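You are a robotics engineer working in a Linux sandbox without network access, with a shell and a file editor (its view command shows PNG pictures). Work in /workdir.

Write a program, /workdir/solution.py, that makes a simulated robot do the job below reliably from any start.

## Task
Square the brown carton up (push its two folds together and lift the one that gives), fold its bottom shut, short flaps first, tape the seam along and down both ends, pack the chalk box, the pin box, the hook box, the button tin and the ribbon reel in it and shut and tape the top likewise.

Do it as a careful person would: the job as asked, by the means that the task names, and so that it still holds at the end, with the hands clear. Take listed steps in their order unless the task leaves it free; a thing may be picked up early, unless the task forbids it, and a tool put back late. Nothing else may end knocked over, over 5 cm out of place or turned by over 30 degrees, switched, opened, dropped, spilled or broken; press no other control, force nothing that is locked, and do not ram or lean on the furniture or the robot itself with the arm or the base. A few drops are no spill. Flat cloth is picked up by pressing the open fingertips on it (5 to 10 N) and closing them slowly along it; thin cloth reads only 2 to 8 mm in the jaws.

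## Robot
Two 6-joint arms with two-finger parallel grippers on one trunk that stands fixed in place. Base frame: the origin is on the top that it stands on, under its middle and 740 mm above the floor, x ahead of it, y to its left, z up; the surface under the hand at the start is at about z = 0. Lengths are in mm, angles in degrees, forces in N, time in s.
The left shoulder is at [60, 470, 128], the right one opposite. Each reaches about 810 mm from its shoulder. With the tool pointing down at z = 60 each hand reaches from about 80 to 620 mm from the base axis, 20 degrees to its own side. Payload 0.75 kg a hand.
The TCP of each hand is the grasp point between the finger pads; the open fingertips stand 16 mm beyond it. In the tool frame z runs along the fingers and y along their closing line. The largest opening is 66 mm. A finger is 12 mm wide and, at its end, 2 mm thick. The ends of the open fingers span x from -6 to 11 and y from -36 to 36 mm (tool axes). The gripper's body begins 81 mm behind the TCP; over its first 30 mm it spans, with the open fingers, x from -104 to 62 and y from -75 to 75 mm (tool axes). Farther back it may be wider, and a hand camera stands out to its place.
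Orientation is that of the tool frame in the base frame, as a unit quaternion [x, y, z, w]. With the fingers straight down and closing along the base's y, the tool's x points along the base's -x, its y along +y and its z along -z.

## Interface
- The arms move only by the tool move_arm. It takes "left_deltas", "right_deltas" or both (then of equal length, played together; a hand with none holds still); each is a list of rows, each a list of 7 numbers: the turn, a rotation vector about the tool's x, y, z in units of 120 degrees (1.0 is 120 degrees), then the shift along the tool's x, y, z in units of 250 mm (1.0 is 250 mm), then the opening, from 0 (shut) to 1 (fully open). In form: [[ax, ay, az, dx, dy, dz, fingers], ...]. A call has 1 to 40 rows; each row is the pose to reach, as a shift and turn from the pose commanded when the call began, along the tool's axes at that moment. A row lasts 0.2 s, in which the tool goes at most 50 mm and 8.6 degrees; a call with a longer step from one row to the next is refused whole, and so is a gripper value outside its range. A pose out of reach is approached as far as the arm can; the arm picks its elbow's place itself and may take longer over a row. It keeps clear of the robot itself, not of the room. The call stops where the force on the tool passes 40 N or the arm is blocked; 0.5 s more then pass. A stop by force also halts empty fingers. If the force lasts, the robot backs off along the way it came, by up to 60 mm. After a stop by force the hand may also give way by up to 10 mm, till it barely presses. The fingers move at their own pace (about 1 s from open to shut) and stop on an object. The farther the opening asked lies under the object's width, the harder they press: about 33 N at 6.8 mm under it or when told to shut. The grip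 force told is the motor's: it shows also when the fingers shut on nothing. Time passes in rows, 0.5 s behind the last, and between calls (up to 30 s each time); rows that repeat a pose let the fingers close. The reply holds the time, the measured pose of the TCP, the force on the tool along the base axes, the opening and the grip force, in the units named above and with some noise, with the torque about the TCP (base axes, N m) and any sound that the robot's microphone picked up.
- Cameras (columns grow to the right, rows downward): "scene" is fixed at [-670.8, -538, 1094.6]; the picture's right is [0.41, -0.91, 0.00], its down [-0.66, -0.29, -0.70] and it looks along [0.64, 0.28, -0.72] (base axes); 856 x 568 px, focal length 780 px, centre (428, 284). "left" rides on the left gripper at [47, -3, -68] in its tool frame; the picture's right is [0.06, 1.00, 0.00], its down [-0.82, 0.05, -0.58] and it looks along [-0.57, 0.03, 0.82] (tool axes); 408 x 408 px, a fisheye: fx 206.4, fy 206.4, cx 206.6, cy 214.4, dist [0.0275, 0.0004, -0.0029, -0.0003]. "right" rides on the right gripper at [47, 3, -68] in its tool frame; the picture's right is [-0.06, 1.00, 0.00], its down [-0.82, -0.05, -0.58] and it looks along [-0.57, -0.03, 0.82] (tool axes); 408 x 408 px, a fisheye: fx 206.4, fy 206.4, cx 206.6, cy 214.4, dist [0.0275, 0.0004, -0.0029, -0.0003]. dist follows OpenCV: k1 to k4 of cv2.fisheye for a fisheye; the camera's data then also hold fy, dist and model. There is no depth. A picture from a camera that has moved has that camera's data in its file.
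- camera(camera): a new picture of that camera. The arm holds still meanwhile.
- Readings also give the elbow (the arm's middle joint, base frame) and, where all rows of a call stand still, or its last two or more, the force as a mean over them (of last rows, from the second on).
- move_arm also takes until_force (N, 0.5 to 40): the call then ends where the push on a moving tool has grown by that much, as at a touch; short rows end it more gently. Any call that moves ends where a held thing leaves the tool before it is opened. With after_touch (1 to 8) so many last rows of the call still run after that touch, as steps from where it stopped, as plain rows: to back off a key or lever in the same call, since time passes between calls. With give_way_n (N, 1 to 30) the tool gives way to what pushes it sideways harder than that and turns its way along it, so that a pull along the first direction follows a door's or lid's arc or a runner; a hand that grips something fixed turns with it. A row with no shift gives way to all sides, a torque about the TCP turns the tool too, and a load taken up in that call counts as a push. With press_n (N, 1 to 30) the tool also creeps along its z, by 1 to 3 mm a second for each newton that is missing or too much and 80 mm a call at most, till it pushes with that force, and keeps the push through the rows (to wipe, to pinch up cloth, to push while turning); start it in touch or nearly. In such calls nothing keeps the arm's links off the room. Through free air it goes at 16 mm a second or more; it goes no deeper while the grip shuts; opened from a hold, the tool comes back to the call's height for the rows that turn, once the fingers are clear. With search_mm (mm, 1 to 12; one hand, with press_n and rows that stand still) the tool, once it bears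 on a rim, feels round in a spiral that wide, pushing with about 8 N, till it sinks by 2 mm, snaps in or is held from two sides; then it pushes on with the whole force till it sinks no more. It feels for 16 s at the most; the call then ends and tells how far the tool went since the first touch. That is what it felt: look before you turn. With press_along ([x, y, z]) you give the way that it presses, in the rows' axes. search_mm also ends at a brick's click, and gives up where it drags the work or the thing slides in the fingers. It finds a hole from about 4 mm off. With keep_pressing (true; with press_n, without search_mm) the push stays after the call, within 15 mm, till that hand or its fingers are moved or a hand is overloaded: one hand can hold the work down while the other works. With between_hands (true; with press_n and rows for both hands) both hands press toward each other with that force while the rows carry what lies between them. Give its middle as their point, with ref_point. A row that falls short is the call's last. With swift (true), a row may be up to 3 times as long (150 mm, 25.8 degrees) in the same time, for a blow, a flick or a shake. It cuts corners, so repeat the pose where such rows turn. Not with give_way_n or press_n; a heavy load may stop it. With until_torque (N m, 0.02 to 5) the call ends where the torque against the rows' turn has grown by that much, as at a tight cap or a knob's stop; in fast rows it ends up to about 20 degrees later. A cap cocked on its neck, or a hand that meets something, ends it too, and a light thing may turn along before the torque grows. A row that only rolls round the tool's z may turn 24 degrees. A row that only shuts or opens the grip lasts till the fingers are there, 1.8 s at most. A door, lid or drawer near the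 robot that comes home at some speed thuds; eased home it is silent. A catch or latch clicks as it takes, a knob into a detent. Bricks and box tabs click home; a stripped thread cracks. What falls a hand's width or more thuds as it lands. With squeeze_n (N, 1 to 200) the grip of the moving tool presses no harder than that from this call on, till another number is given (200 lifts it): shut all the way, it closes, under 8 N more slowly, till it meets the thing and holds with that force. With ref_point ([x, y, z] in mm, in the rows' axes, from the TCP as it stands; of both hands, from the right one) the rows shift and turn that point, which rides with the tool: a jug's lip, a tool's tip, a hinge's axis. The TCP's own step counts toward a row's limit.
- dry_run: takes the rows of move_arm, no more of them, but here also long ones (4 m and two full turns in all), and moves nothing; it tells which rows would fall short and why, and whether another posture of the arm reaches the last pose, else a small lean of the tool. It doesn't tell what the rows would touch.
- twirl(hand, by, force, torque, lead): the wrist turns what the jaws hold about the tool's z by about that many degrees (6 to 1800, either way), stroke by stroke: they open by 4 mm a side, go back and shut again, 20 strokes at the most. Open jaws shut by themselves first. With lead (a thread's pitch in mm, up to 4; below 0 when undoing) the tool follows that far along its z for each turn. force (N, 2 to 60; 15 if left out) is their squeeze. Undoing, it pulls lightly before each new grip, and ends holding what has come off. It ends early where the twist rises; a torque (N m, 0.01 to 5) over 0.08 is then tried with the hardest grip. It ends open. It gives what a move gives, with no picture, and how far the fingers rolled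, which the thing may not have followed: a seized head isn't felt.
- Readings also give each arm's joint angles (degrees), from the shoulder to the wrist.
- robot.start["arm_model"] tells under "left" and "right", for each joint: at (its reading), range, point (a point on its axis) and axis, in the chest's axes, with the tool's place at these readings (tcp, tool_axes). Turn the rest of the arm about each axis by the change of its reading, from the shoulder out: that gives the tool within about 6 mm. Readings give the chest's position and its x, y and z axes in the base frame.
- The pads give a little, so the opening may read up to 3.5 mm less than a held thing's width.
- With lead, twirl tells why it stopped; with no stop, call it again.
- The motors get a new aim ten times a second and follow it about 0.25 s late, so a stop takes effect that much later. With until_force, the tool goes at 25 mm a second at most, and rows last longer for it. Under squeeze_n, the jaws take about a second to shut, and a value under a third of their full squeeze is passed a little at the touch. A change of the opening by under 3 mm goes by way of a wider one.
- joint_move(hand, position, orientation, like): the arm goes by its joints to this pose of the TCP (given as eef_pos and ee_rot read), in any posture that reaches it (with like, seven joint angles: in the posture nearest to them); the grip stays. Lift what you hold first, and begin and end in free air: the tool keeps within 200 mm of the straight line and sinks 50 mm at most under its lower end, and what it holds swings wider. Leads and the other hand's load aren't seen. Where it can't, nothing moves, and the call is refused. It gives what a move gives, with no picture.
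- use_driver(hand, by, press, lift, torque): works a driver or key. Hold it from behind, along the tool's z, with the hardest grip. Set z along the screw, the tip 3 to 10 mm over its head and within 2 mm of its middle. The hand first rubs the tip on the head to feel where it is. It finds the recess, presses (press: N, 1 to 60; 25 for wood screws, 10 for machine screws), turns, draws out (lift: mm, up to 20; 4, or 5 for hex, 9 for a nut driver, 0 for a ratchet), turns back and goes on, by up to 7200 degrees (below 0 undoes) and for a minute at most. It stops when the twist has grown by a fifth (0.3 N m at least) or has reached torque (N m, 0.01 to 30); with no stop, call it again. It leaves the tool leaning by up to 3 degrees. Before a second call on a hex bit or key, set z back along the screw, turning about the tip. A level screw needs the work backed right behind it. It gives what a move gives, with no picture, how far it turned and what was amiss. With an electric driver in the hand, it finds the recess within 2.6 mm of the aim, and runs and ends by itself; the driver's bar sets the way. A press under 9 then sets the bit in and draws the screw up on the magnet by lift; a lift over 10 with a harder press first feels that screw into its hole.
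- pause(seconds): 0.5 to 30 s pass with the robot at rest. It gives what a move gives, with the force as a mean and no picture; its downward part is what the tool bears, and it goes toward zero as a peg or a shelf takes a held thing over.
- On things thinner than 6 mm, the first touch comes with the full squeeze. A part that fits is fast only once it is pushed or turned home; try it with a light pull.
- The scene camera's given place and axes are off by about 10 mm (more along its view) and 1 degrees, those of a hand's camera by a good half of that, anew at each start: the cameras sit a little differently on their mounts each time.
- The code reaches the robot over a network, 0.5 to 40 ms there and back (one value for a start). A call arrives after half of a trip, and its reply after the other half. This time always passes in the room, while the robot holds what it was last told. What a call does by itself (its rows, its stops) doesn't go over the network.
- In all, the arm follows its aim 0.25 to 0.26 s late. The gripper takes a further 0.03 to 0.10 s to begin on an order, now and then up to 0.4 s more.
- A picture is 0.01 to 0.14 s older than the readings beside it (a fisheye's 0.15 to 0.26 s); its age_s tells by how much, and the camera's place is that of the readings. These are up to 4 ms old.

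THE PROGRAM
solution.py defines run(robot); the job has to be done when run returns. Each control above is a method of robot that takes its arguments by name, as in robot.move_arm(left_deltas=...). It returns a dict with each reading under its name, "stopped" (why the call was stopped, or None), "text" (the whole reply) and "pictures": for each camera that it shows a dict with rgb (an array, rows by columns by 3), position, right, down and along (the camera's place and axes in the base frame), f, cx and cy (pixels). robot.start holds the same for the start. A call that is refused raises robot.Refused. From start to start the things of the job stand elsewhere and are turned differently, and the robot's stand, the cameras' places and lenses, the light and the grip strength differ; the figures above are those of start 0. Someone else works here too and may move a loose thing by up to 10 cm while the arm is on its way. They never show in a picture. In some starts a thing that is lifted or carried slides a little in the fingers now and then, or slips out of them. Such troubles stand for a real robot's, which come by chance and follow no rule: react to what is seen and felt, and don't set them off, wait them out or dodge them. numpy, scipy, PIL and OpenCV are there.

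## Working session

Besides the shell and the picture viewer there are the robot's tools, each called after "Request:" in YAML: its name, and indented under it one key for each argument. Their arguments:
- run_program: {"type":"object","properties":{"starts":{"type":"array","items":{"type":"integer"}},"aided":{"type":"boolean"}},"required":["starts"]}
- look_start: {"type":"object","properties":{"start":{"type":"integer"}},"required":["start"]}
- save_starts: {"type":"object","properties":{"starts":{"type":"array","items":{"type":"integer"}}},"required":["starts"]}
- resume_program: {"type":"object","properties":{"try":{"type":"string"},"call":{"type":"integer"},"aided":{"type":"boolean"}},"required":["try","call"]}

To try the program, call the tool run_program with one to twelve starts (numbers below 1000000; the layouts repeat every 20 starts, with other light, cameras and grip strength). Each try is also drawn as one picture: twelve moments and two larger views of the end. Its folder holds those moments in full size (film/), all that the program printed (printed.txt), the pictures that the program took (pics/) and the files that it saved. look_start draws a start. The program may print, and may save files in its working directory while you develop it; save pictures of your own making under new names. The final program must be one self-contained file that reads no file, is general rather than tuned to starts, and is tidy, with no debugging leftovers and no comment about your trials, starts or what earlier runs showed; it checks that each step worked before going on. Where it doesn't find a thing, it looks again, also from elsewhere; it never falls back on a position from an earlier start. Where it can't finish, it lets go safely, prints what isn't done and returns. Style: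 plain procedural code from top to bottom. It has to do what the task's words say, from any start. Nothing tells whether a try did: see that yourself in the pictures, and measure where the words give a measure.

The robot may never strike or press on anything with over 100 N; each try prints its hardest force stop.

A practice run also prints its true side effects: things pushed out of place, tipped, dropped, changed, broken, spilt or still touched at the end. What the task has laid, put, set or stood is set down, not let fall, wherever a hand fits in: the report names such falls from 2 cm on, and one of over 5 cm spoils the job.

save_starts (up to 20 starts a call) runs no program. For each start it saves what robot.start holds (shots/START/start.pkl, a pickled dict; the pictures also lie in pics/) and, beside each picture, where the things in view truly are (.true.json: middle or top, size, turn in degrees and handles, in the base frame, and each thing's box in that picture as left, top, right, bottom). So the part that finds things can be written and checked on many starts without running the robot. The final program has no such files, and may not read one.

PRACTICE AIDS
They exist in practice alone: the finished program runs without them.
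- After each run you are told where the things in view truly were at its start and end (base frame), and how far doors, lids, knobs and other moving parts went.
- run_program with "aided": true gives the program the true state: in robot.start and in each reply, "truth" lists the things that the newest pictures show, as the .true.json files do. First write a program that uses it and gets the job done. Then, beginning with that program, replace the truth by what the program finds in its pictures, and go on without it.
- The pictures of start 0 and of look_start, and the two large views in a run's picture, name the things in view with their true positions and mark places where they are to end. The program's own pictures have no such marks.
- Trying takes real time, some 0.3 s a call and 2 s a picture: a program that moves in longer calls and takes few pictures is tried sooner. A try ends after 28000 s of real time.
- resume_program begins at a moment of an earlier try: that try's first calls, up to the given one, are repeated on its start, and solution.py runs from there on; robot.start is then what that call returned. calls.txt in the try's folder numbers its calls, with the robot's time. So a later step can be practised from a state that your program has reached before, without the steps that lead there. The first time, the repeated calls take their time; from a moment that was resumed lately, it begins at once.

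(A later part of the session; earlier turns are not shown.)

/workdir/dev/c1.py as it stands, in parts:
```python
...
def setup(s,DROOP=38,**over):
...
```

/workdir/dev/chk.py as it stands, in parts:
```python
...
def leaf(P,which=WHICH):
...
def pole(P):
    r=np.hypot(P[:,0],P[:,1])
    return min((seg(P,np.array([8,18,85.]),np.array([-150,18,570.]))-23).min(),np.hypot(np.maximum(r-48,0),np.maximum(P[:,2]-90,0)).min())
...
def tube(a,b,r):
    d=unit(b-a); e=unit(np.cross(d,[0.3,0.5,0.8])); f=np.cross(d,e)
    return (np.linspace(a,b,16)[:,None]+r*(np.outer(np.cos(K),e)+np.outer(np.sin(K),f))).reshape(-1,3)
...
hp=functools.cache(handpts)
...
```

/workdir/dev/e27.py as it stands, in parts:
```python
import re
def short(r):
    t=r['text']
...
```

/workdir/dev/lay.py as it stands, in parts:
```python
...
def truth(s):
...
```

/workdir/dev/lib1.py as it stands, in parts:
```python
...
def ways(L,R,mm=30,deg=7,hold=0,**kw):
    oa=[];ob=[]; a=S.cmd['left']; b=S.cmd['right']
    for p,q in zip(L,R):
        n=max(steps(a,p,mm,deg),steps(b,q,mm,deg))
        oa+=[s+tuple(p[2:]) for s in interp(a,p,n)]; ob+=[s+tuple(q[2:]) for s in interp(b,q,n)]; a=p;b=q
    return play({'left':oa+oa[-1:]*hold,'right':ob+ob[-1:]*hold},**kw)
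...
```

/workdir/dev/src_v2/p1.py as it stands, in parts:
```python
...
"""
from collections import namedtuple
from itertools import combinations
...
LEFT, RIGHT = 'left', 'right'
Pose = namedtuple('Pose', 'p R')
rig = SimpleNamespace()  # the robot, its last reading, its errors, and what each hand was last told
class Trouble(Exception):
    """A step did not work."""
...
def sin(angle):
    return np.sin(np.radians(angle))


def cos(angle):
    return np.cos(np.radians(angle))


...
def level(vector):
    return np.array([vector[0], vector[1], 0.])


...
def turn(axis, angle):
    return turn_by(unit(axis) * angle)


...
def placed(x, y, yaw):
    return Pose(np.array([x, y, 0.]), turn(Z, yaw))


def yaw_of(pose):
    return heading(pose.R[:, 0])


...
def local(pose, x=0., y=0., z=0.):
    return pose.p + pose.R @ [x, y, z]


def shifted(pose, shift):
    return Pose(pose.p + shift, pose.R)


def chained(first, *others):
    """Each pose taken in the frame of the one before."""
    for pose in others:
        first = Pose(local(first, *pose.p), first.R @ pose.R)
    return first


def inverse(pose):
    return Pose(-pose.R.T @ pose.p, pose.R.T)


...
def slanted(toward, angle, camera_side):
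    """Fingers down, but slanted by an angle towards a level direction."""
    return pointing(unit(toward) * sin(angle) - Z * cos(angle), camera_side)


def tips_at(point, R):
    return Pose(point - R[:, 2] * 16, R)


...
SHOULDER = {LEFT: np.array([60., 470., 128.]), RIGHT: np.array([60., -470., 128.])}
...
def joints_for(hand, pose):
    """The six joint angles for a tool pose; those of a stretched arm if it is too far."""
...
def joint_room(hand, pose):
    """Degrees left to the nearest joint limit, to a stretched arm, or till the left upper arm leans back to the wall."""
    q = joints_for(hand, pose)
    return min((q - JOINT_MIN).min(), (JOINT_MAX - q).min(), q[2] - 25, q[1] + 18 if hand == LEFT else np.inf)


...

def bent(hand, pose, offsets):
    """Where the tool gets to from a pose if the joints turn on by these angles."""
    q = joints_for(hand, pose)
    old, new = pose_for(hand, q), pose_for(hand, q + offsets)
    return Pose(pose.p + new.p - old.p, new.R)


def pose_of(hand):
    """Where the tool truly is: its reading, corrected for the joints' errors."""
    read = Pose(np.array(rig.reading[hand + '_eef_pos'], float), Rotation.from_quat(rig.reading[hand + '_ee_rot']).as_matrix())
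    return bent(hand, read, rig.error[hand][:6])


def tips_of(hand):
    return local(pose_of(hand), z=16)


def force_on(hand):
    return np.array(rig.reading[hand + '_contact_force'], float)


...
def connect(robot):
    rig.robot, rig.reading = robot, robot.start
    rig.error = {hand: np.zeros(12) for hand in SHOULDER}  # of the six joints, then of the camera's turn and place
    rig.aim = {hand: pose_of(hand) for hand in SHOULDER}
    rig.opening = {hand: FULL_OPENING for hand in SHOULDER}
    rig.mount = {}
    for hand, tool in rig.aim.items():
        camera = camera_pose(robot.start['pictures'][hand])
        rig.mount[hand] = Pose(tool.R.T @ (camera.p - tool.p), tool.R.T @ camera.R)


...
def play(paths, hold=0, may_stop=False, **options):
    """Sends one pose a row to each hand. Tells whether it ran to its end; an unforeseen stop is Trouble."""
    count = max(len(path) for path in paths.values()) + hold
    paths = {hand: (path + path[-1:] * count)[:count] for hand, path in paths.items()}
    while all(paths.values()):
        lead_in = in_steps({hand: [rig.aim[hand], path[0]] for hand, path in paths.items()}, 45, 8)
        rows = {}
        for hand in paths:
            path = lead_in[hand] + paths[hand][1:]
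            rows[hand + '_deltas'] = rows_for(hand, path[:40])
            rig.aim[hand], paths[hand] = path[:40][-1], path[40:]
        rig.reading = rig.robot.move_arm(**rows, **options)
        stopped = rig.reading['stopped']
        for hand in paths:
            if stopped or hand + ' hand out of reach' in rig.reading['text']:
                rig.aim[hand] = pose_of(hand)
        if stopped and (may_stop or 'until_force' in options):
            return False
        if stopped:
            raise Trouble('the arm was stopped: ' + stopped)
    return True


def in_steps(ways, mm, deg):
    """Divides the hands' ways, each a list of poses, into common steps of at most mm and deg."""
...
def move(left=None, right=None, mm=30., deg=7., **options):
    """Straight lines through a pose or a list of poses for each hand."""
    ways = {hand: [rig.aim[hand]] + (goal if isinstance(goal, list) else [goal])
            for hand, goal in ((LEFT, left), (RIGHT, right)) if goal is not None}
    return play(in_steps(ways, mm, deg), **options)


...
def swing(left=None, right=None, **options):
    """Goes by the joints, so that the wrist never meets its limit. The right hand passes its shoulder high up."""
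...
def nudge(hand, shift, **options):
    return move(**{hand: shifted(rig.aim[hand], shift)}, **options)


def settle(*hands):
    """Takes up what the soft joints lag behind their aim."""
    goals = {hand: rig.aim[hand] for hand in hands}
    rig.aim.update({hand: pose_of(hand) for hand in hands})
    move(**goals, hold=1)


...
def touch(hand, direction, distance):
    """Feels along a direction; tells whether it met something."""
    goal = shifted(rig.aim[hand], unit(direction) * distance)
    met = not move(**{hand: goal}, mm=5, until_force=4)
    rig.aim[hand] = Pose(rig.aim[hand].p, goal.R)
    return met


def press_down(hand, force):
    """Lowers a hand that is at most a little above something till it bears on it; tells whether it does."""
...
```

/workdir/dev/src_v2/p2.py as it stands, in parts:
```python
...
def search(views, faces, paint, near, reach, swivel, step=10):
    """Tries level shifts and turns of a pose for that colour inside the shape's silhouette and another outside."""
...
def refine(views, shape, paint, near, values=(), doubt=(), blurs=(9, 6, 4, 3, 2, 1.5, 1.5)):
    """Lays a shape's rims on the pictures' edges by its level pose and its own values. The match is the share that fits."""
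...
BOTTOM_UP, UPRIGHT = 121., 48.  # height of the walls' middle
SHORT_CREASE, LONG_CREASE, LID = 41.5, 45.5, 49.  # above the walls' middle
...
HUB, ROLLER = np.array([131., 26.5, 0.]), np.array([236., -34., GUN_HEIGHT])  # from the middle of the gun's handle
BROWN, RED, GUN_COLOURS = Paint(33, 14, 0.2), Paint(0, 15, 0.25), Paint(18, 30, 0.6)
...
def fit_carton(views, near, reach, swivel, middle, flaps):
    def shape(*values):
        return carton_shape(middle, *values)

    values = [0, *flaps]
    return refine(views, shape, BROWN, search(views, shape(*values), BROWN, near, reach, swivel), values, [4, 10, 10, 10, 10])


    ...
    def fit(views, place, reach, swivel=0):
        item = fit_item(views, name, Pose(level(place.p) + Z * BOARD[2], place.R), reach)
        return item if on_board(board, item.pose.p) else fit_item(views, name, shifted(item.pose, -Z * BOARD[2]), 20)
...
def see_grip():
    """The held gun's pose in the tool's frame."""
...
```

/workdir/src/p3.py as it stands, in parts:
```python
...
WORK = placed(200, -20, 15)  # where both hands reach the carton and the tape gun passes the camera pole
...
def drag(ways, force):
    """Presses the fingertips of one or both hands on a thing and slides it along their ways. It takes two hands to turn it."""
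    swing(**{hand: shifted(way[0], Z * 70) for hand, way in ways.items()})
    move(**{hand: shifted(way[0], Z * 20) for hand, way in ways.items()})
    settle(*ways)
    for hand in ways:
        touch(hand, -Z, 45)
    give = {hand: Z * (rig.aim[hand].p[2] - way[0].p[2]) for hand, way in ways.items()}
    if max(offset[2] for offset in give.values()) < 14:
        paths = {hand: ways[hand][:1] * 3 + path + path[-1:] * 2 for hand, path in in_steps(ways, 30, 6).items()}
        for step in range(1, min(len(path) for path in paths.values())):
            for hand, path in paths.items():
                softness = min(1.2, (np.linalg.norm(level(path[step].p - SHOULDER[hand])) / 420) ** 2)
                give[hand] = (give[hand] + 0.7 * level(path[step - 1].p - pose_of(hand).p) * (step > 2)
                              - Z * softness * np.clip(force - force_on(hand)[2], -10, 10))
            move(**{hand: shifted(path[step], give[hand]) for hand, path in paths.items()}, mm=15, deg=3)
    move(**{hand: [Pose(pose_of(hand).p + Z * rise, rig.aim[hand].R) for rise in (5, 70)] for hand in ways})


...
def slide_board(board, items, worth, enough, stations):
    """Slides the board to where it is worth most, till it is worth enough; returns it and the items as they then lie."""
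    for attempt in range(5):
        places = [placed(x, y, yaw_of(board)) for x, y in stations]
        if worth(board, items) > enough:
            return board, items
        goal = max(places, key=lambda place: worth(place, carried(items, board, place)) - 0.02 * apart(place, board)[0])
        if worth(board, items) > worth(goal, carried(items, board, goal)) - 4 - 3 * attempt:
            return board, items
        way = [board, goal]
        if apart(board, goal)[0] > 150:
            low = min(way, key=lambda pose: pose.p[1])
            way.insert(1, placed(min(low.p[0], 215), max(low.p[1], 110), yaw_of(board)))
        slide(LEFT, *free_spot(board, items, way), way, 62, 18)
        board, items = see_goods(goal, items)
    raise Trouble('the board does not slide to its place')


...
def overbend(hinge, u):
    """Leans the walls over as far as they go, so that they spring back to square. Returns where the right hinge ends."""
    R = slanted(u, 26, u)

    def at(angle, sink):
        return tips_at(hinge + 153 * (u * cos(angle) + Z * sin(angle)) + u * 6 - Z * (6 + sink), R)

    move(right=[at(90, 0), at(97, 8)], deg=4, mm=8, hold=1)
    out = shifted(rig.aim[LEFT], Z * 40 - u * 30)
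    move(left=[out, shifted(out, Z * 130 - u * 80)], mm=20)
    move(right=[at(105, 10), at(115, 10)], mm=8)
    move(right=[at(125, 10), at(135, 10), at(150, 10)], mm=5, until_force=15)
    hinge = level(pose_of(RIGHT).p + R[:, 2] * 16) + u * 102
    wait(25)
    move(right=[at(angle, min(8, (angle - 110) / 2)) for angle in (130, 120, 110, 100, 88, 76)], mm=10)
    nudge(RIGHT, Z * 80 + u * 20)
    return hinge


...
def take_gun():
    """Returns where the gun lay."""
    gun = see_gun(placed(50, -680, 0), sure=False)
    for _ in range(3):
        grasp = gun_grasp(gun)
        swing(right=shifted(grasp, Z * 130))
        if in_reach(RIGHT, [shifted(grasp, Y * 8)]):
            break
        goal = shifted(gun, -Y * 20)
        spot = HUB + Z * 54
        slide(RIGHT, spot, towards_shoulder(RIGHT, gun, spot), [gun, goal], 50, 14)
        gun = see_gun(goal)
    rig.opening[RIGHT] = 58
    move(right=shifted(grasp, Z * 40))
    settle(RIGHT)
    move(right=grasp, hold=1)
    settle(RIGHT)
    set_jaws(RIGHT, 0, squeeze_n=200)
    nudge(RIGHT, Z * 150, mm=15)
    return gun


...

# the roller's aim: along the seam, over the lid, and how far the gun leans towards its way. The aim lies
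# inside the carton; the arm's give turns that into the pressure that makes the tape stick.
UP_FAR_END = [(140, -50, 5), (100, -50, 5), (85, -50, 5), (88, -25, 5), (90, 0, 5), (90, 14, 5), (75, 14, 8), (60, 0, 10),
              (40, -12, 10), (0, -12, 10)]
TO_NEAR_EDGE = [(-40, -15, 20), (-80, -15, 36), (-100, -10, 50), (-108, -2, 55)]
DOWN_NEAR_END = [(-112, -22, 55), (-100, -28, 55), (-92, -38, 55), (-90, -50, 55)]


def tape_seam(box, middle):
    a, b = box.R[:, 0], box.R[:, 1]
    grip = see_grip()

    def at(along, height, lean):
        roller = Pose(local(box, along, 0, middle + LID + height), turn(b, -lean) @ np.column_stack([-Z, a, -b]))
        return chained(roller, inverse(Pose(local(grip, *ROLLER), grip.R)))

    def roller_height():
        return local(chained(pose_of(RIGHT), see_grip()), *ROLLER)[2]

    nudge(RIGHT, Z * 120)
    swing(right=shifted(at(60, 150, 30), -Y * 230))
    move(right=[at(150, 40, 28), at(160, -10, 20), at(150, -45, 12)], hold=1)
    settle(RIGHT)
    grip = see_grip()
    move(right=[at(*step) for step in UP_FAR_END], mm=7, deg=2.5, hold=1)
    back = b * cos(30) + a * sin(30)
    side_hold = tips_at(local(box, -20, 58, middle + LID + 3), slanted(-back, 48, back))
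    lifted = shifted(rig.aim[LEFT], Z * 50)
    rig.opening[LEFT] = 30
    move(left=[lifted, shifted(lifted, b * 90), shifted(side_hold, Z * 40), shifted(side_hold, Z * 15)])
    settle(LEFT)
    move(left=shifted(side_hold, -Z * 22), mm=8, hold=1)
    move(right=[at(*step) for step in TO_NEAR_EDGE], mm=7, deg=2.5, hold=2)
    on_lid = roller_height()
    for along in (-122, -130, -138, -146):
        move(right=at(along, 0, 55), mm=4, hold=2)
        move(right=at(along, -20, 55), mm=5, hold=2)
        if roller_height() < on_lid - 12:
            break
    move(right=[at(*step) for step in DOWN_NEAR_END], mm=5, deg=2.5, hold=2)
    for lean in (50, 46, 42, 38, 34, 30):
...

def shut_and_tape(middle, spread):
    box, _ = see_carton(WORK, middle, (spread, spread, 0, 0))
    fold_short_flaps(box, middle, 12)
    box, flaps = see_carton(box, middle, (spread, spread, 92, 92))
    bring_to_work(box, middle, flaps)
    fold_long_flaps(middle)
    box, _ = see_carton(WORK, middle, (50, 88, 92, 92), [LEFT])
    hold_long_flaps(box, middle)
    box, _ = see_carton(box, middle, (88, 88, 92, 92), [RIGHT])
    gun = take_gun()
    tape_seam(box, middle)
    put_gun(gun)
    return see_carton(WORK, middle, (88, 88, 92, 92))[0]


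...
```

```bash
cd /workdir && for s in 27 31 35 38 22; do grep -h " overbend t" runs/062_start$s/log.txt | grep -v '>>' | sed -n '1p;3,6p' | sed 's/ l [^|]*|//' | cut -c1-130; grep -h ">> .*push_past\|>> .*stand_on" runs/062_start$s/log.txt; done; cat dev/c1.py; cat dev/chk.py
```

```text
116 overbend t169 r 125,-110,171 e -6,-1,18 F -3,-7,23 w0 | c 192,-25,81 yaw 59 v 86,-51,0 lW=94  
118 overbend t174 r 153,-65,159 e -1,5,22 F 3,6,25 w0 | in 157,-8,78 yaw -121.0 lW=114  
119 overbend t177 r 163,-44,128 e -25,-33,54 F 3,6,5 w0 | in 142,-28,79 yaw -122.0 lW=135 STOP stopped in row 10 (right hand): the
120 overbend t202 r 163,-45,128 e 0,-1,0 F 1,2,1 w0 | in 141,-29,79 yaw -122.0 lW=135  
121 overbend t206 r 92,-169,171 e 1,0,-3 F 0,4,1 w0 | c 164,-77,79 yaw 58 v 85,-52,0 lW=91  
>> 126-133 push_past_pole t224 in 86,-129,79 yaw -122.0 lW=77
>> 134-144 stand_on_top t246 c 210,-12,122 yaw 12 v -1,1,-100 lW=79
120 overbend t179 r 127,-112,170 e -7,-3,18 F -4,-14,22 w0 | c 187,-27,82 yaw 58 v 85,-53,0 lW=94  
122 overbend t183 r 157,-64,157 e 0,5,20 F 2,5,21 w0 | in 151,-10,78 yaw -122.0 lW=115  
123 overbend t186 r 171,-40,128 e -19,-31,53 F 2,7,6 w0 | in 142,-24,79 yaw -122.0 lW=135 STOP stopped in row 11 (right hand): the
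124 overbend t212 r 170,-41,128 e 0,-1,0 F 0,2,2 w0 | in 142,-25,79 yaw -122.0 lW=135  
125 overbend t216 r 100,-166,172 e 1,1,-2 F 0,2,1 w0 | c 167,-67,79 yaw 58 v 85,-52,0 lW=93  
>> 130-137 push_past_pole t234 in 85,-127,79 yaw -122.0 lW=67
>> 138-148 stand_on_top t256 c 207,-16,122 yaw 10 v 1,0,-100 lW=78
131 overbend t193 r 127,-110,168 e -8,-4,16 F -4,-11,21 w0 | c 196,-26,82 yaw 58 v 85,-53,0 lW=94  
133 overbend t198 r 158,-62,155 e 0,5,18 F 2,5,22 w0 | in 161,-8,78 yaw -122.0 lW=115  
134 overbend t200 r 172,-37,125 e -21,-29,50 F 2,8,7 w0 | in 150,-22,79 yaw -123.0 lW=135 STOP stopped in row 11 (right hand): the
135 overbend t226 r 171,-39,126 e -1,-1,1 F 1,1,1 w0 | in 150,-23,79 yaw -123.0 lW=135  
136 overbend t230 r 98,-163,172 e 1,-1,-2 F 1,4,1 w0 | c 175,-62,79 yaw 58 v 84,-54,0 lW=93  
>> 141-148 push_past_pole t248 c 111,-164,78 yaw 58 v 84,-54,1 lW=84
>> 149-159 stand_on_top t269 c 204,-12,122 yaw 13 v 0,0,-100 lW=85
113 overbend t163 r 130,-107,169 e -10,-1,17 F -5,-12,20 w0 | c 195,-24,81 yaw 57 v 84,-55,0 lW=93  
115 overbend t168 r 161,-60,157 e -2,5,20 F 1,5,20 w0 | in 161,-4,78 yaw -123.0 lW=114  
116 overbend t170 r 175,-33,127 e -22,-27,52 F 3,8,6 w0 | in 150,-17,79 yaw -124.0 lW=135 STOP stopped in row 11 (right hand): the
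117 overbend t196 r 175,-35,127 e 0,-1,0 F 0,2,1 w0 | in 150,-18,79 yaw -124.0 lW=135  
118 overbend t200 r 105,-159,172 e 2,0,-2 F 1,4,1 w0 | c 173,-61,79 yaw 57 v 84,-55,0 lW=93  
>> 123-130 push_past_pole t218 c 108,-161,78 yaw 56 v 83,-55,0 lW=86
>> 131-141 stand_on_top t240 c 207,-16,122 yaw 12 v 0,0,-100 lW=84
125 overbend t181 r 127,-109,171 e -10,-1,19 F -6,-12,22 w0 | c 194,-29,81 yaw 56 v 83,-56,0 lW=94  
127 overbend t185 r 162,-64,149 e 1,5,12 F -1,0,4 w0 | in 152,-27,78 yaw -124.0 lW=122  
128 overbend t188 r 174,-40,130 e -23,-30,55 F 3,7,6 w0 | in 150,-25,79 yaw -124.0 lW=135 STOP stopped in row 10 (right hand): the
129 overbend t214 r 174,-41,130 e 0,-1,0 F 0,2,1 w0 | in 149,-26,79 yaw -124.0 lW=135  
130 overbend t218 r 100,-165,172 e 2,0,-2 F 1,3,1 w0 | c 170,-73,79 yaw 56 v 83,-56,0 lW=92  
>> 135-142 push_past_pole t236 in 86,-127,79 yaw -124.0 
>> 143-153 stand_on_top t258 
import sys; sys.path.insert(0,'/workdir/dev')
import chk,numpy as np,inspect
from lay import truth,R2
def setup(s,DROOP=38,**over):
    g=chk.load('src/p1.py','src/p2.py','src/p3.py'); g.update(over); f=chk.Fake(); f.force={'left':[0,0,14],'right':[0,0,12]}; g['connect'](f); Pose=g['Pose']; placed=g['placed']; Z=g['Z']
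    f.dry_run=lambda **k:{'text':''}
    T=truth(s); W=type('W',(),{})()
    if 'trimmings board' in T: b=T['trimmings board']; W.board=placed(*b['centre'][:2],b['yaw'])
    else:
        yaw=T['chalk box']['yaw']; P=np.array([T[n]['centre'][:2] for n in g['ITEMS']])@R2(yaw); W.board=placed(*(R2(yaw)@((P.max(0)+P.min(0))/2)),yaw)
    W.rel={n:Pose(W.board.R.T@(np.array(T[n]['centre'][:2]+[12])-W.board.p),W.board.R.T@g['turn'](Z,T[n]['yaw'])) for n in g['ITEMS']}
    t=T['brown carton inside']; W.sleeve=placed(*(np.array(t['top'][:2])+R2(t['yaw'])@[0,40]),t['yaw']); W.angle=2
    t=T.get('red tape gun',dict(handles=[[60,-680]],yaw=0)); W.gun=placed(*t['handles'][0][:2],t['yaw'])
    Fit=g['Fit']; g['look']=lambda h:None; g['arm_errors']=lambda v:(g['rig'].error,np.ones(2000,bool))
    g['fit_board']=lambda *a:Fit(W.board,[],1)
    g['fit_item']=lambda v,n,near,reach:Fit(Pose(W.board.p+W.board.R@W.rel[n].p,W.board.R@W.rel[n].R),[],1) if reach>20 else Fit(near,[],1)
    g['fit_sleeve']=lambda v,near,r,s,angles:Fit(near,[89],1) if angles[0]>50 else Fit(W.sleeve,[2],1)
    g['fit_carton']=lambda v,near,r,s,m,fl,*a:Fit(near,np.r_[0,fl],1); g['fit_gun']=lambda *a:Fit(W.gun,[],1)
    def wrap(name,after=None,before=None):
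        fn=g[name]
        def w(*a,**k):
            old=f.label; f.label=name+(':'+a[0] if name in('pick','place') else '')+('^' if getattr(W,'top',0) and 'p' != name[0] else '')
            if before: before(*a)
            r=fn(*a,**k); f.label=old
            if after: after(*a)
            return r
        g[name]=w
    def dragged(hand,spot,side,way,*_):
        if hand=='left': W.board=way[-1]; W.slides=getattr(W,'slides',0)+1
        elif spot[2]>30: W.gun=way[-1]
        else: W.sleeve=way[-1]
    wrap('slide',dragged); wrap('drag',lambda w,f_:setattr(W,'sleeve',g['SQUARING']) if len(w)==2 else 0); wrap('pick',lambda n,*a:W.rel.pop(n))
    k=np.radians(DROOP); ah=np.array([np.cos(k),0,np.sin(k)]); Rg=np.column_stack([ah,[0,-1,0],np.cross(ah,[0,-1,0])])
    g['fit_grip']=lambda *a:Fit(Pose(Rg@[-50,0,-29],Rg),[],1)
    wrap('take_gun',lambda:f.extra.update(right=(chk.GUN-[50,0,0])@Rg.T)); wrap('put_gun',lambda *a:f.extra.clear())
    wrap('turn_over',lambda *a:setattr(W,'top',1))
    def sq(u,st,force):
        g['move'](right=g['shifted'](g['rig'].aim['right'],-u*32)); return True
    g['lift_fold']=lambda f:g['nudge']('right',Z*40) or True
    g['press_down']=lambda h,f:g['nudge'](h,-Z*5)
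    g['squeeze_folds']=sq
    for n in 'calibrate see_goods see_sleeve see_carton see_gun open_sleeve overbend push_past_pole stand_on_top fold_short_flaps spread_long_flaps bring_to_work fold_long_flaps hold_long_flaps tape_seam clear_carton place'.split(): wrap(n)
    return g,f,W
if __name__=='__main__':
    g,f,W=setup(*map(int,sys.argv[1:]))
    try: g['run'](f)
    finally: chk.report(f,True); print(f.calls,f.rep()['time_s'],W.slides)
"""kinematic stand-in with obstacle clearances. use: import chk; g=chk.load(); chk.start(g); call steps; chk.report()"""
import sys,pickle,numpy as np,runpy
sys.path.insert(0,'/workdir/dev')
from col import handpts,box,Rot,rot,unit,ik,LO,HI,shoulder,L3
from lay import truth
from scipy.spatial import cKDTree
LEAF=[(np.array(t['centre'][:2]),t['yaw']) for t in (truth(s)['carton leaflet'] for s in range(20))]
WHICH=[7,15,6,8,0]
def leaf(P,which=WHICH):
    P=P[(P[:,0]>250)&(P[:,1]<0)&(P[:,2]<320)]
    best=99
    if not len(P): return best
    for s in which:
        c,yaw=LEAF[s]; R=rot([0,0,1],yaw)[:2,:2]; q=(P[:,:2]-c)@R; z=P[:,2]
        d=np.stack([np.abs(q[:,0])-210,(np.abs(q[:,1])-96.5+0.364*z)*0.94,z-265],1)
        best=min(best,(np.linalg.norm(np.maximum(d,0),axis=1)+np.minimum(d.max(1),0)).min())
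    return best
def seg(P,a,b):
    t=np.clip((P-a)@(b-a)/((b-a)@(b-a)),0,1); return np.linalg.norm(P-a-t[:,None]*(b-a),axis=1)
def pole(P):
    return min((seg(P,np.array([8,18,85.]),np.array([-150,18,570.]))-23).min(),np.hypot(np.maximum(r-48,0),np.maximum(P[:,2]-90,0)).min())
K=np.arange(0,6.28,0.8)
def tube(a,b,r):
    d=unit(b-a); e=unit(np.cross(d,[0.3,0.5,0.8])); f=np.cross(d,e)
    return (np.linspace(a,b,16)[:,None]+r*(np.outer(np.cos(K),e)+np.outer(np.sin(K),f))).reshape(-1,3)
def disc(c,r,z0,z1): return np.array([[c[0]+r*np.cos(k),c[1]+r*np.sin(k),z] for k in np.arange(0,6.28,0.2) for z in np.linspace(z0,z1,5)])
GUN=np.vstack([box((-60,70),(-12,12),(-12,12)),disc((131,26.5),53,-25,25),disc((236,-34),11.5,-27,27),box((70,225),(-30,0),(-29,29))])
import functools
hp=functools.cache(handpts)
class Fake:
    class Refused(Exception): pass
    def __init__(s):
        D=np.diag([-1.,1,-1]); s.p={'left':(np.array([395.,470,225]),D),'right':(np.array([299.,-453,230]),D)}; s.g={'left':66,'right':66}
        s.force={'left':[0,0,0],'right':[0,0,0]}; s.extra={}; s.label=''; s.W={}; s.rows=0; s.calls=0; s.q={}; s.start=s.rep(); s.obst={}; s.fine=2
    def rep(s,stopped=None):
        r=dict(stopped=stopped,text='',time_s=s.rows*0.2+s.calls*0.5,pictures={c:dict(right=[1,0,0],down=[0,1,0],along=[0,0,1],position=[0,0,0]) for c in('scene','left','right')})
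        for h,(p,R) in s.p.items():
            q=ik(h,p,R); q=np.zeros(6) if q is None else q
            r.update({h+'_eef_pos':list(p),h+'_ee_rot':list(Rot.from_matrix(R).as_quat()),h+'_width':s.g[h],h+'_contact_force':s.force[h],h+'_mean force':s.force[h],h+'_joint angles':list(q[:2])+[0]+list(q[2:])})
        return r
    def camera(s,camera): return s.rep()
    def pause(s,seconds): s.rows+=seconds*5; return s.rep()
    def note(s,k,v,h):
        w=s.W.setdefault(s.label,{})
        if v<w.get(k,(999,))[0]: w[k]=(v,h[0],s.calls,np.round(s.p[h][0]).astype(int).tolist())
    def check(s,moved):
        A={}
        for h,(p,R) in s.p.items():
            H=hp(round(s.g[h]))
            if h in s.extra: H=np.vstack([H,s.extra[h]])
            H=p+H@R.T; q=ik(h,p,R); sg=-1 if h=='left' else 1
            span=np.linalg.norm(p-R[:,2]*L3-shoulder(h)); A[h]=H
            if h in moved: s.note('reach',600-span,h)
            if q is None: continue
            e=shoulder(h)+rot([0,0,1],sg*q[0])@rot([0,1,0],q[1])@[60,0,300]; A[h]=np.vstack([H,tube(e,p-R[:,2]*L3,32)])
            if h not in moved: continue
            m=np.minimum(q-LO,HI-q); s.note('q%d'%(1,2,4,5,6,7)[m.argmin()],m.min(),h); s.note('sing',q[4],h)
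            if h in s.q and np.abs(q-s.q[h]).max()>60: s.note('JUMP',-np.abs(q-s.q[h]).max(),h)
            s.q[h]=q
            if h=='left': s.note('wall',104-300*np.sin(np.radians(-q[1]))*np.sin(np.radians(q[0]))-45*np.cos(np.radians(q[0])),h)
            s.note('pole',pole(A[h]),h); s.note('leaf',leaf(A[h]),h)
            b=shoulder(h); s.note('self',min(seg(H,b*[1,1,0],b).min()-70,seg(H,b,e).min()-40),h)
            for k,f in s.obst.items(): s.note(k,f(H,h),h)
        s.note('hh',cKDTree(A['left']).query(A['right'],distance_upper_bound=40)[0].min(),moved[0])
    def move_arm(s,**k):
        s.calls+=1; p0=dict(s.p); moved=[h for h in s.p if h+'_deltas' in k]; n=len(k[moved[0]+'_deltas']); assert n<=40
        if 'until_force' in k: n=max(1,int(n*0.6))
        for i in range(n):
            s.rows+=1
            for h in moved:
                r=np.array(k[h+'_deltas'][i]); p,R=p0[h]; new=(p+R@r[3:6]*250,R@Rot.from_rotvec(np.radians(r[:3]*120)).as_matrix())
                assert np.linalg.norm(new[0]-s.p[h][0])<50 and np.degrees(Rot.from_matrix(new[1].T@s.p[h][1]).magnitude())<8.6,(s.label,h,i)
                s.p[h]=new; s.g[h]=r[6]*66
            if i%s.fine==0 or i==n-1: s.check(moved)
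        return s.rep('as much as was asked' if 'until_force' in k else None)
LIM=dict(reach=12,wall=15,pole=20,leaf=15,self=15,hh=22,sing=15)
def report(f,full=False):
    for l,w in f.W.items():
        print(l,'; '.join(f"{k} {v[0]:.0f}"+(f" {v[1]}#{v[2]}{v[3]}" if full else v[1]) for k,v in w.items() if v[0]<LIM.get(k,10)))
    f.W={}
def load(*files):
    g={}; exec(compile(''.join(open('/workdir/'+f).read() for f in files),'prog','exec'),g); return g
```

```bash
cd /workdir && cp -r src dev/src_v3 && python3 - <<'E'
s=open('src/p1.py').read()
s=s.replace("""        for hand in paths:
            if stopped or hand + ' hand out of reach' in rig.reading['text']:""","""        rig.heard += [sound for line in rig.reading['text'].splitlines() if line.startswith('heard') for sound in re.findall(r'\\w+', line)]
        for hand in SHOULDER:
            if stopped or hand + ' hand out of reach' in rig.reading['text']:""")
s=s.replace('''    """Sends one pose a row to each hand. Tells whether it ran to its end; an unforeseen stop is Trouble."""''',
'''    """Sends one pose a row to each hand. Tells whether it ran to its end; an unforeseen stop is Trouble.

    After any stop, both arms aim at where they stand."""''')
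s=s.replace("from collections import namedtuple","import re\nfrom collections import namedtuple")
s=s.replace("    rig.mount = {}\n","    rig.mount, rig.heard = {}, []\n")
s=s.replace("""def bent(hand, pose, offsets):""",'''def softness(hand, point):
    """Millimetres that the arm gives upwards for each newton."""
    return np.clip((np.linalg.norm(level(point - SHOULDER[hand])) - 90) / 330, 0.2, 1.2)


def bent(hand, pose, offsets):''')
s=s.replace("met = not move(**{hand: goal}, mm=5, until_force=4)","met = not move(**{hand: goal}, mm=min(5, 5 * softness(hand, goal.p)), until_force=4)")
open('src/p1.py','w').write(s)

s=open('src/p3.py').read()
a=s.index("    give = {hand: Z * (rig.aim"); b=s.index("    move(**{hand: [Pose(pose_of(hand).p + Z * rise")
s=s[:a]+'''    give = {hand: Z * (rig.aim[hand].p[2] - way[0].p[2]) for hand, way in ways.items()}
    push = dict.fromkeys(ways, 0.)
    paths = {hand: ways[hand][:1] * 3 + path + path[-1:] * 2 for hand, path in in_steps(ways, 30, 6).items()}
    for step in range(1, min(map(len, paths.values())) * (max(offset[2] for offset in give.values()) < 14)):
        for hand, path in paths.items():
            push[hand] += np.clip(force - force_on(hand)[2], -10, 10) * 0.8
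            give[hand] += 0.7 * level(path[step - 1].p - pose_of(hand).p) * (step > 2)
        if not move(**{hand: shifted(path[step], give[hand] - Z * push[hand] * softness(hand, path[step].p))
                       for hand, path in paths.items()}, mm=11, deg=3, may_stop=True):
            break
'''+s[b:]
s=s.replace("way, 62, 18)","way, 62, 16)")
s=s.replace("""    move(right=[at(125, 10), at(135, 10), at(150, 10)], mm=5, until_force=15)
""","""    for _ in range(3):
        if tips_of(RIGHT)[2] > 119:
            move(right=[at(angle, 10) for angle in (125, 135, 150) if at(angle, 10).p[2] < rig.aim[RIGHT].p[2]], mm=5, until_force=15)
""")
a=s.index("# the roller's aim:"); b=s.index("def shut_and_tape")
s=s[:a]+'''# the roller's aim: along the seam, over the lid, and how far the gun leans towards its way. The aim lies
# inside the carton; the arm's give turns that into the pressure that makes the tape stick.
UP_FAR_END = [(140, -52, 5), (100, -52, 5), (85, -52, 5), (88, -25, 5), (92, 0, 5), (96, 14, 5), (85, 12, 8), (70, -4, 10)]
FAR_HALF = [(45, -12, 10), (0, -12, 10)]
NEAR_HALF = [(-40, -15, 20), (-80, -15, 36), (-100, -12, 50), (-112, -6, 57), (-128, 0, 58), (-144, 2, 58), (-140, -20, 58)]


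def tape_seam(box, middle):
    """Up the far end, along the seam and down the near end. Tells whether the tape was heard to come off on each."""
    a, b = box.R[:, 0], box.R[:, 1]
    lid, grip = shifted(box, Z * (middle + LID)), see_grip()
    trim = np.zeros(3)

    def at(along, height, lean):
        aim = Pose(local(lid, along, 0, height) + lid.R @ trim, turn(b, -lean) @ np.column_stack([-Z, a, -b]))
        return chained(aim, inverse(Pose(local(grip, *ROLLER), grip.R)))

    def roll(steps):
        rig.heard.clear()
        move(right=[at(*step) for step in steps], mm=6, deg=2.5, hold=1)
        return rig.heard.count('rip')

    def roller():
        return (local(chained(pose_of(RIGHT), see_grip()), *ROLLER) - lid.p) @ lid.R

    nudge(RIGHT, Z * 120)
    swing(right=shifted(at(60, 150, 30), -Y * 230))
    press_down(LEFT, 16)
    move(right=[at(150, 40, 28), at(160, -10, 20), at(152, -40, 10)], hold=2)
    grip = see_grip()
    trim += np.clip([152, 0, -40] - roller(), -20, 20) * [0, 0.6, 0.6]
    far_end = roll(UP_FAR_END[:5])
    trim[2] = 0
    seam = roll(UP_FAR_END[5:] + FAR_HALF)
    back = b * cos(30) + a * sin(30)
    side_hold = tips_at(local(lid, -20, 58, 3), slanted(-back, 48, back))
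    lifted = Pose(pose_of(LEFT).p + Z * 35, rig.aim[LEFT].R)
    rig.opening[LEFT] = 30
    move(left=[lifted, shifted(lifted, b * 90), shifted(side_hold, Z * 40), shifted(side_hold, Z * 15)])
    settle(LEFT)
    move(left=shifted(side_hold, -Z * 22), mm=8, hold=1)
    trim[1] -= np.clip(roller()[1] + 3, -15, 15) * 0.8
    seam += roll(NEAR_HALF)
    trim += np.clip([-140, -5, -22] - roller(), -15, 15) * [0, 0.8, 0.8]
    near_end = roll([(-124, -18, 58), (-110, -11, 58), (-98, -4, 58), (-88, 0, 58)])
    height = 0
    for _ in range(5):
        to_go = roller()[2] + 52
        if to_go < 5:
            break
        height -= min(to_go, 16)
        near_end += roll([(-88, height, 58)])
    for lean in range(54, 28, -4):
        near_end += roll([(-88, height + 3, lean)])
        if 'snap' in rig.heard:
            break
    nudge(RIGHT, -a * 55 - b * 15, mm=10)
    nudge(RIGHT, Z * 90 - b * 70, mm=15)
    lifted = shifted(rig.aim[LEFT], Z * 50)
    move(left=[lifted, shifted(lifted, Z * 50 + X * 80 + Y * 40)])
    nudge(RIGHT, X * 100 - Y * 130 + Z * 20)
    print('rips', far_end, seam, near_end)
    return far_end > 0 and seam > 4 and near_end > 0


'''+s[b:]
open('src/p3.py','w').write(s)
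s=open('src/p2.py').read()
s=s.replace("""    values = [0, *flaps]
    return refine(views, shape, BROWN, search(views, shape(*values), BROWN, near, reach, swivel), values, [4, 10, 10, 10, 10])""",
"""    return max((refine(views, shape, BROWN, search(views, shape(shear, *flaps), BROWN, near, reach, swivel), [shear, *flaps], [4, 10, 10, 10, 10])
                for shear in ((0, -12, 12) if flaps[2] < 45 else (0,))), key=lambda fit: fit.match)""")
open('src/p2.py','w').write(s)
E
export OMP_NUM_THREADS=1; sed -i "s/^    g\['squeeze_folds'\]=sq/    g['squeeze_folds']=sq; g['print']=lambda *a:0/" dev/c1.py; time python3 dev/c1.py 7 39; dev/l.sh 062_start38 214 235 120
```

```text
calibrate q6 8 l#5[340, 235, 318]
see_goods 
drag wall 14 l#33[159, 259, 98]
see_sleeve q6 9 r#89[139, -112, 379]
 
open_sleeve 
overbend 
push_past_pole 
stand_on_top q6 4 r#96[-66, -173, 220]
see_carton 
spread_long_flaps 
fold_short_flaps 
bring_to_work 
fold_long_flaps 
hold_long_flaps 
see_gun 
take_gun 
tape_seam q6 9 r#180[51, -656, 299]; hh 8 l#187[108, -11, 198]
put_gun 
turn_over wall 5 l#224[161, 101, 199]; leaf 11 r#221[222, -128, 190]
see_carton^ wall 8 l#225[159, 96, 210]
spread_long_flaps^ 
see_goods^ 
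pick:chalk box 
place:chalk box 
drag^ 
pick:button tin 
place:button tin reach 11 l#293[189, 0, 89]
pick:hook box 
place:hook box 
pick:ribbon reel 
place:ribbon reel 
pick:pin box 
place:pin box 
fold_short_flaps^ 
bring_to_work^ 
fold_long_flaps^ leaf 10 r#403[243, -220, 89]
hold_long_flaps^ pole 18 l#418[116, -40, 95]
see_gun^ 
take_gun^ 
tape_seam^ q6 9 r#429[51, -656, 299]; pole 6 r#440[-70, -95, 204]; leaf 0 r#434[352, 21, 233]; hh 8 l#436[108, -11, 125]
clear_carton^ 
490 1037.0 4
>> 200-214 fold_long_flaps t367 in 202,-16,161 y-166 bB=90 fB=52 fT=3 lB=91 rB=90
215 see_carton t369 l 201,126,398 e -2,1,-3 F -1,1,-3 w66 | in 202,-16,161 y-166 bB=90 fB=52 fT=3 lB=91 rB=90  
>>   216 see carton err 1,-1,0 m0.87 pics 1 val -1,57,83,92,92 true 1 52 90 91 90
217 hold_long_flaps t372 l 106,14,273 e -1,0,-5 F 0,4,-2 w50 | c 204,-16,121 y15 v 0,0,-100 bB=90 fB=52 fT=3 lB=91 lW=91
218 hold_long_flaps t373 l 109,0,252 e -1,0,1 F 0,-1,1 w50 | c 204,-16,121 y15 v 0,0,-100 bB=90 fB=52 fT=3 lB=91 lW=91 r
219 hold_long_flaps t374 l 110,-1,249 e 0,-1,-2 F 0,1,0 w50 | c 204,-16,121 y15 v 0,0,-100 bB=90 fB=52 fT=3 lB=91 lW=91 
220 hold_long_flaps t378 l 119,-37,187 e -2,-1,19 F -3,2,22 w50 | c 204,-16,121 y15 v 0,0,-100 bB=90 fB=90 fT=3 lB=92 lW
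221 hold_long_flaps t380 r 242,-209,247 e 1,4,-9 F 0,1,-2 w66 | c 204,-19,121 y15 v 0,0,-100 bB=90 fB=90 lB=92 lW=91 rB=
>> 217-222 hold_long_flaps t380 c 204,-19,121 y15 v 0,0,-100 bB=90 fB=90 lB=92 lW=91 rB=93
223 see_carton t383 r 202,-159,397 e 0,3,-4 F -1,-2,-3 w66 | c 204,-19,121 y15 v 0,0,-100 bB=90 fB=90 lB=92 lW=91 rB=93 
>>   224 see carton err 0,1,0 m0.90 pics 1 val 0,90,88,92,92 true 0 90 90 92 93
225 see_gun t389 r 153,-678,264 e 3,2,-6 F 1,-2,1 w66 | in 203,-19,161 y-166 bB=90 fB=90 lB=92 rB=93  
>>   226 see tape gun err 3,-1,1 m0.87 pics 1 val  true 
227 take_gun t394 r 144,-653,156 e 2,5,-3 F 0,0,1 w66 | c 204,-19,121 y15 v 0,0,-100 bB=90 fB=90 lB=92 lW=91 rB=93  
228 take_gun dry every row is in reach
229 take_gun t396 r 144,-653,67 e 2,6,-2 F 0,0,1 w58 | c 204,-19,121 y15 v 0,0,-100 bB=90 fB=90 lB=92 lW=91 rB=93  
230 take_gun t397 r 144,-655,65 e 2,4,-4 F 0,2,0 w58 | c 204,-19,121 y15 v 0,0,-100 bB=90 fB=90 lB=92 lW=91 rB=93  
231 take_gun t398 r 143,-658,28 e 1,1,-1 F 1,0,2 w58 | c 204,-19,121 y15 v 0,0,-100 bB=90 fB=90 lB=92 lW=91 rB=93  
232 take_gun t399 r 143,-658,28 e 1,1,-1 F 0,-1,0 w58 | c 204,-19,121 y15 v 0,0,-100 bB=90 fB=90 lB=92 lW=91 rB=93  
233 take_gun t401 r 143,-659,28 e 0,0,-1 F 1,0,1 w22 | c 204,-19,121 y15 v 0,0,-100 bB=90 fB=90 lB=92 lW=91 rB=93  
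234 take_gun t404 r 141,-658,171 e -1,1,-8 F 0,1,-6 w22 | c 204,-19,121 y15 v 0,0,-100 bB=90 fB=90 lB=92 lW=91 rB=93  
>>   235 grip m0.84 val 0,2 roller 143,33,116 err 2,0,1 roller err 1,0,2
real	0m36.986s
user	0m35.643s
sys	0m0.321s
```

```bash
cd /workdir && cat > dev/c4.py <<'E'
import sys; sys.path.insert(0,'/workdir/dev')
import chk,numpy as np
from c1 import setup
g,f,W=setup(7,39); globals().update(g)
k=np.radians(39); ah=np.array([np.cos(k),0,np.sin(k)]); Rg=np.column_stack([ah,[0,-1,0],np.cross(ah,[0,-1,0])]); grip=Pose(Rg@[-50,0,-29],Rg)
G=(chk.GUN-[50,0,0])@Rg.T; H0=chk.hp(22)
def at(box,middle,along,height,lean,steer=0):
    a,b=box.R[:,0],box.R[:,1]
    aim=Pose(local(box,along,0,middle+LID+height),turn(Z,steer)@turn(b,-lean)@np.column_stack([-Z,a,-b]))
    return chained(aim,inverse(Pose(local(grip,*ROLLER),grip.R)))
def clear(P):
    q=joints_for(RIGHT,P); e=SHOULDER[RIGHT]+turn(Z,q[0])@turn(Y,q[1])@[60,0,300]
    parts=dict(gun=P.p+G@P.R.T,hand=P.p+H0@P.R.T,arm=chk.tube(e,P.p-P.R[:,2]*200,32))
    return ' '.join(f"{n}: pole {chk.pole(A):4.0f} leaf {[int(chk.leaf(A,[s])) for s in (7,15,6)]}" for n,A in parts.items())+f' room {joint_room(RIGHT,P):.0f}'
if __name__=='__main__':
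  for box in (WORK,placed(195,-25,15),placed(190,-20,20)):
    print(box.p,yaw_of(box))
    for s in ((150,40,28),(160,-10,20),(152,-40,10),(140,-52,5),(126,-52,5),(126,-52,15),(-137,0,58),(-137,-25,58),(-125,-52,55),(-125,-52,50),(-143,-52,50)):
        print(s,clear(at(box,UPRIGHT,*s)))
E
python3 dev/c4.py; python3 - <<'E'
import sys; sys.path.insert(0,'/workdir/dev')
from lay import truth
for s in range(20): t=truth(s)['carton leaflet']; print(s,t['centre'],t['yaw'],t['size'],end=' | ')
E
```

```text
0 [502.0, -362.0, 133.0] -103.0 [420.0, 193.0, 265.0] | 1 [473.0, -330.0, 133.0] -87.0 [420.0, 193.0, 265.0] | 2 [460.0, -323.0, 133.0] -90.0 [420.0, 193.0, 265.0] | 3 [456.0, -359.0, 133.0] -93.0 [420.0, 193.0, 265.0] | 4 [482.0, -365.0, 133.0] -86.0 [420.0, 193.0, 265.0] | 5 [475.0, -335.0, 133.0] -94.0 [420.0, 193.0, 265.0] | 6 [417.0, -362.0, 133.0] -90.0 [420.0, 193.0, 265.0] | 7 [402.0, -312.0, 133.0] -85.0 [420.0, 193.0, 265.0] | 8 [477.0, -279.0, 133.0] -109.0 [420.0, 193.0, 265.0] | 9 [420.0, -295.0, 133.0] -90.0 [420.0, 193.0, 265.0] | 10 [475.0, -375.0, 133.0] -85.0 [420.0, 193.0, 265.0] | 11 [470.0, -345.0, 133.0] -90.0 [420.0, 193.0, 265.0] | 12 [484.0, -352.0, 133.0] -79.0 [420.0, 193.0, 265.0] | 13 [507.0, -350.0, 133.0] -72.0 [420.0, 193.0, 265.0] | 14 [458.0, -360.0, 133.0] -95.0 [420.0, 193.0, 265.0] | 15 [436.0, -271.0, 133.0] -81.0 [420.0, 193.0, 265.0] | 16 [506.0, -325.0, 133.0] -89.0 [420.0, 193.0, 265.0] | 17 [498.0, -362.0, 133.0] -87.0 [420.0, 193.0, 265.0] | 18 [502.0, -334.0, 133.0] -93.0 [420.0, 193.0, 265.0] | 19 [495.0, -329.0, 133.0] -99.0 [420.0, 193.0, 265.0] | 
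```

```bash
cd /workdir && export OMP_NUM_THREADS=1; sed -i "s/^if __name__=='__main__':/if len(sys.argv)==1:/" dev/c4.py; python3 dev/c4.py
```

```text
(no output)
```

```bash
cd /workdir && export OMP_NUM_THREADS=1; tail -8 dev/c4.py; python3 dev/c4.py; echo rc $?
```

```text
    q=joints_for(RIGHT,P); e=SHOULDER[RIGHT]+turn(Z,q[0])@turn(Y,q[1])@[60,0,300]
    parts=dict(gun=P.p+G@P.R.T,hand=P.p+H0@P.R.T,arm=chk.tube(e,P.p-P.R[:,2]*200,32))
    return ' '.join(f"{n}: pole {chk.pole(A):4.0f} leaf {[int(chk.leaf(A,[s])) for s in (7,15,6)]}" for n,A in parts.items())+f' room {joint_room(RIGHT,P):.0f}'
if len(sys.argv)==1:
  for box in (WORK,placed(195,-25,15),placed(190,-20,20)):
    print(box.p,yaw_of(box))
    for s in ((150,40,28),(160,-10,20),(152,-40,10),(140,-52,5),(126,-52,5),(126,-52,15),(-137,0,58),(-137,-25,58),(-125,-52,55),(-125,-52,50),(-143,-52,50)):
        print(s,clear(at(box,UPRIGHT,*s)))
rc 0
```

```bash
cd /workdir && export OMP_NUM_THREADS=1; sed -i "s/globals().update(g)/globals().update(g); del print/" dev/c4.py; python3 dev/c4.py
```

```text
[200. -20.   0.] 14.999999999999998
(150, 40, 28) gun: pole  284 leaf [93, 61, 99] hand: pole  262 leaf [87, 96, 99] arm: pole  344 leaf [99, 99, 99] room 61
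(160, -10, 20) gun: pole  288 leaf [93, 61, 99] hand: pole  285 leaf [36, 37, 90] arm: pole  361 leaf [99, 99, 99] room 58
(152, -40, 10) gun: pole  283 leaf [93, 60, 99] hand: pole  308 leaf [23, 8, 78] arm: pole  373 leaf [99, 99, 99] room 50
(140, -52, 5) gun: pole  272 leaf [93, 60, 99] hand: pole  310 leaf [22, 0, 68] arm: pole  376 leaf [99, 99, 99] room 48
(126, -52, 5) gun: pole  258 leaf [91, 59, 99] hand: pole  300 leaf [22, 11, 71] arm: pole  372 leaf [99, 99, 99] room 51
(126, -52, 15) gun: pole  252 leaf [89, 58, 99] hand: pole  263 leaf [31, 36, 86] arm: pole  351 leaf [99, 99, 99] room 59
(-137, 0, 58) gun: pole   12 leaf [99, 99, 99] hand: pole   71 leaf [99, 99, 99] arm: pole  246 leaf [99, 99, 99] room 42
(-137, -25, 58) gun: pole    4 leaf [99, 99, 99] hand: pole   73 leaf [99, 99, 99] arm: pole  247 leaf [99, 99, 99] room 42
(-125, -52, 55) gun: pole    0 leaf [99, 99, 99] hand: pole   65 leaf [99, 99, 99] arm: pole  238 leaf [99, 99, 99] room 45
(-125, -52, 50) gun: pole    0 leaf [99, 99, 99] hand: pole   60 leaf [99, 99, 99] arm: pole  232 leaf [99, 99, 99] room 45
(-143, -52, 50) gun: pole    0 leaf [99, 99, 99] hand: pole   67 leaf [99, 99, 99] arm: pole  238 leaf [99, 99, 99] room 46
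[195. -25.   0.] 14.999999999999998
(150, 40, 28) gun: pole  279 leaf [89, 57, 99] hand: pole  259 leaf [89, 99, 99] arm: pole  343 leaf [99, 99, 99] room 63
(160, -10, 20) gun: pole  282 leaf [89, 57, 99] hand: pole  281 leaf [37, 42, 89] arm: pole  360 leaf [99, 99, 99] room 60
(152, -40, 10) gun: pole  278 leaf [89, 56, 99] hand: pole  304 leaf [19, 12, 75] arm: pole  373 leaf [99, 99, 99] room 52
(140, -52, 5) gun: pole  266 leaf [88, 56, 99] hand: pole  307 leaf [18, 3, 67] arm: pole  376 leaf [99, 99, 99] room 50
(126, -52, 5) gun: pole  252 leaf [86, 55, 99] hand: pole  297 leaf [19, 16, 70] arm: pole  372 leaf [99, 99, 99] room 52
(126, -52, 15) gun: pole  247 leaf [85, 54, 99] hand: pole  260 leaf [33, 38, 86] arm: pole  350 leaf [99, 99, 99] room 60
(-137, 0, 58) gun: pole   11 leaf [99, 99, 99] hand: pole   77 leaf [99, 99, 99] arm: pole  251 leaf [99, 99, 99] room 40
(-137, -25, 58) gun: pole    3 leaf [99, 99, 99] hand: pole   79 leaf [99, 99, 99] arm: pole  253 leaf [99, 99, 99] room 40
(-125, -52, 55) gun: pole    0 leaf [99, 99, 99] hand: pole   71 leaf [99, 99, 99] arm: pole  244 leaf [99, 99, 99] room 44
(-125, -52, 50) gun: pole    0 leaf [99, 99, 99] hand: pole   66 leaf [99, 99, 99] arm: pole  237 leaf [99, 99, 99] room 45
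(-143, -52, 50) gun: pole    0 leaf [99, 99, 99] hand: pole   73 leaf [99, 99, 99] arm: pole  243 leaf [99, 99, 99] room 45
[190. -20.   0.] 20.0
(150, 40, 28) gun: pole  271 leaf [99, 78, 99] hand: pole  256 leaf [97, 99, 99] arm: pole  342 leaf [99, 99, 99] room 60
(160, -10, 20) gun: pole  274 leaf [99, 77, 99] hand: pole  277 leaf [48, 47, 99] arm: pole  356 leaf [99, 99, 99] room 55
(152, -40, 10) gun: pole  269 leaf [99, 78, 99] hand: pole  300 leaf [38, 15, 95] arm: pole  366 leaf [99, 99, 99] room 47
(140, -52, 5) gun: pole  258 leaf [99, 74, 99] hand: pole  304 leaf [37, 9, 81] arm: pole  368 leaf [99, 99, 99] room 44
(126, -52, 5) gun: pole  244 leaf [99, 71, 99] hand: pole  294 leaf [37, 18, 82] arm: pole  365 leaf [99, 99, 99] room 48
(126, -52, 15) gun: pole  239 leaf [99, 71, 99] hand: pole  257 leaf [42, 48, 99] arm: pole  347 leaf [99, 99, 99] room 58
(-137, 0, 58) gun: pole   14 leaf [99, 99, 99] hand: pole   94 leaf [99, 99, 99] arm: pole  271 leaf [99, 99, 99] room 39
(-137, -25, 58) gun: pole    8 leaf [99, 99, 99] hand: pole   95 leaf [99, 99, 99] arm: pole  272 leaf [99, 99, 99] room 39
(-125, -52, 55) gun: pole    7 leaf [99, 99, 99] hand: pole   87 leaf [99, 99, 99] arm: pole  262 leaf [99, 99, 99] room 39
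(-125, -52, 50) gun: pole    7 leaf [99, 99, 99] hand: pole   80 leaf [99, 99, 99] arm: pole  255 leaf [99, 99, 99] room 40
(-143, -52, 50) gun: pole    7 leaf [99, 99, 99] hand: pole   88 leaf [99, 99, 99] arm: pole  262 leaf [99, 99, 99] room 41
```

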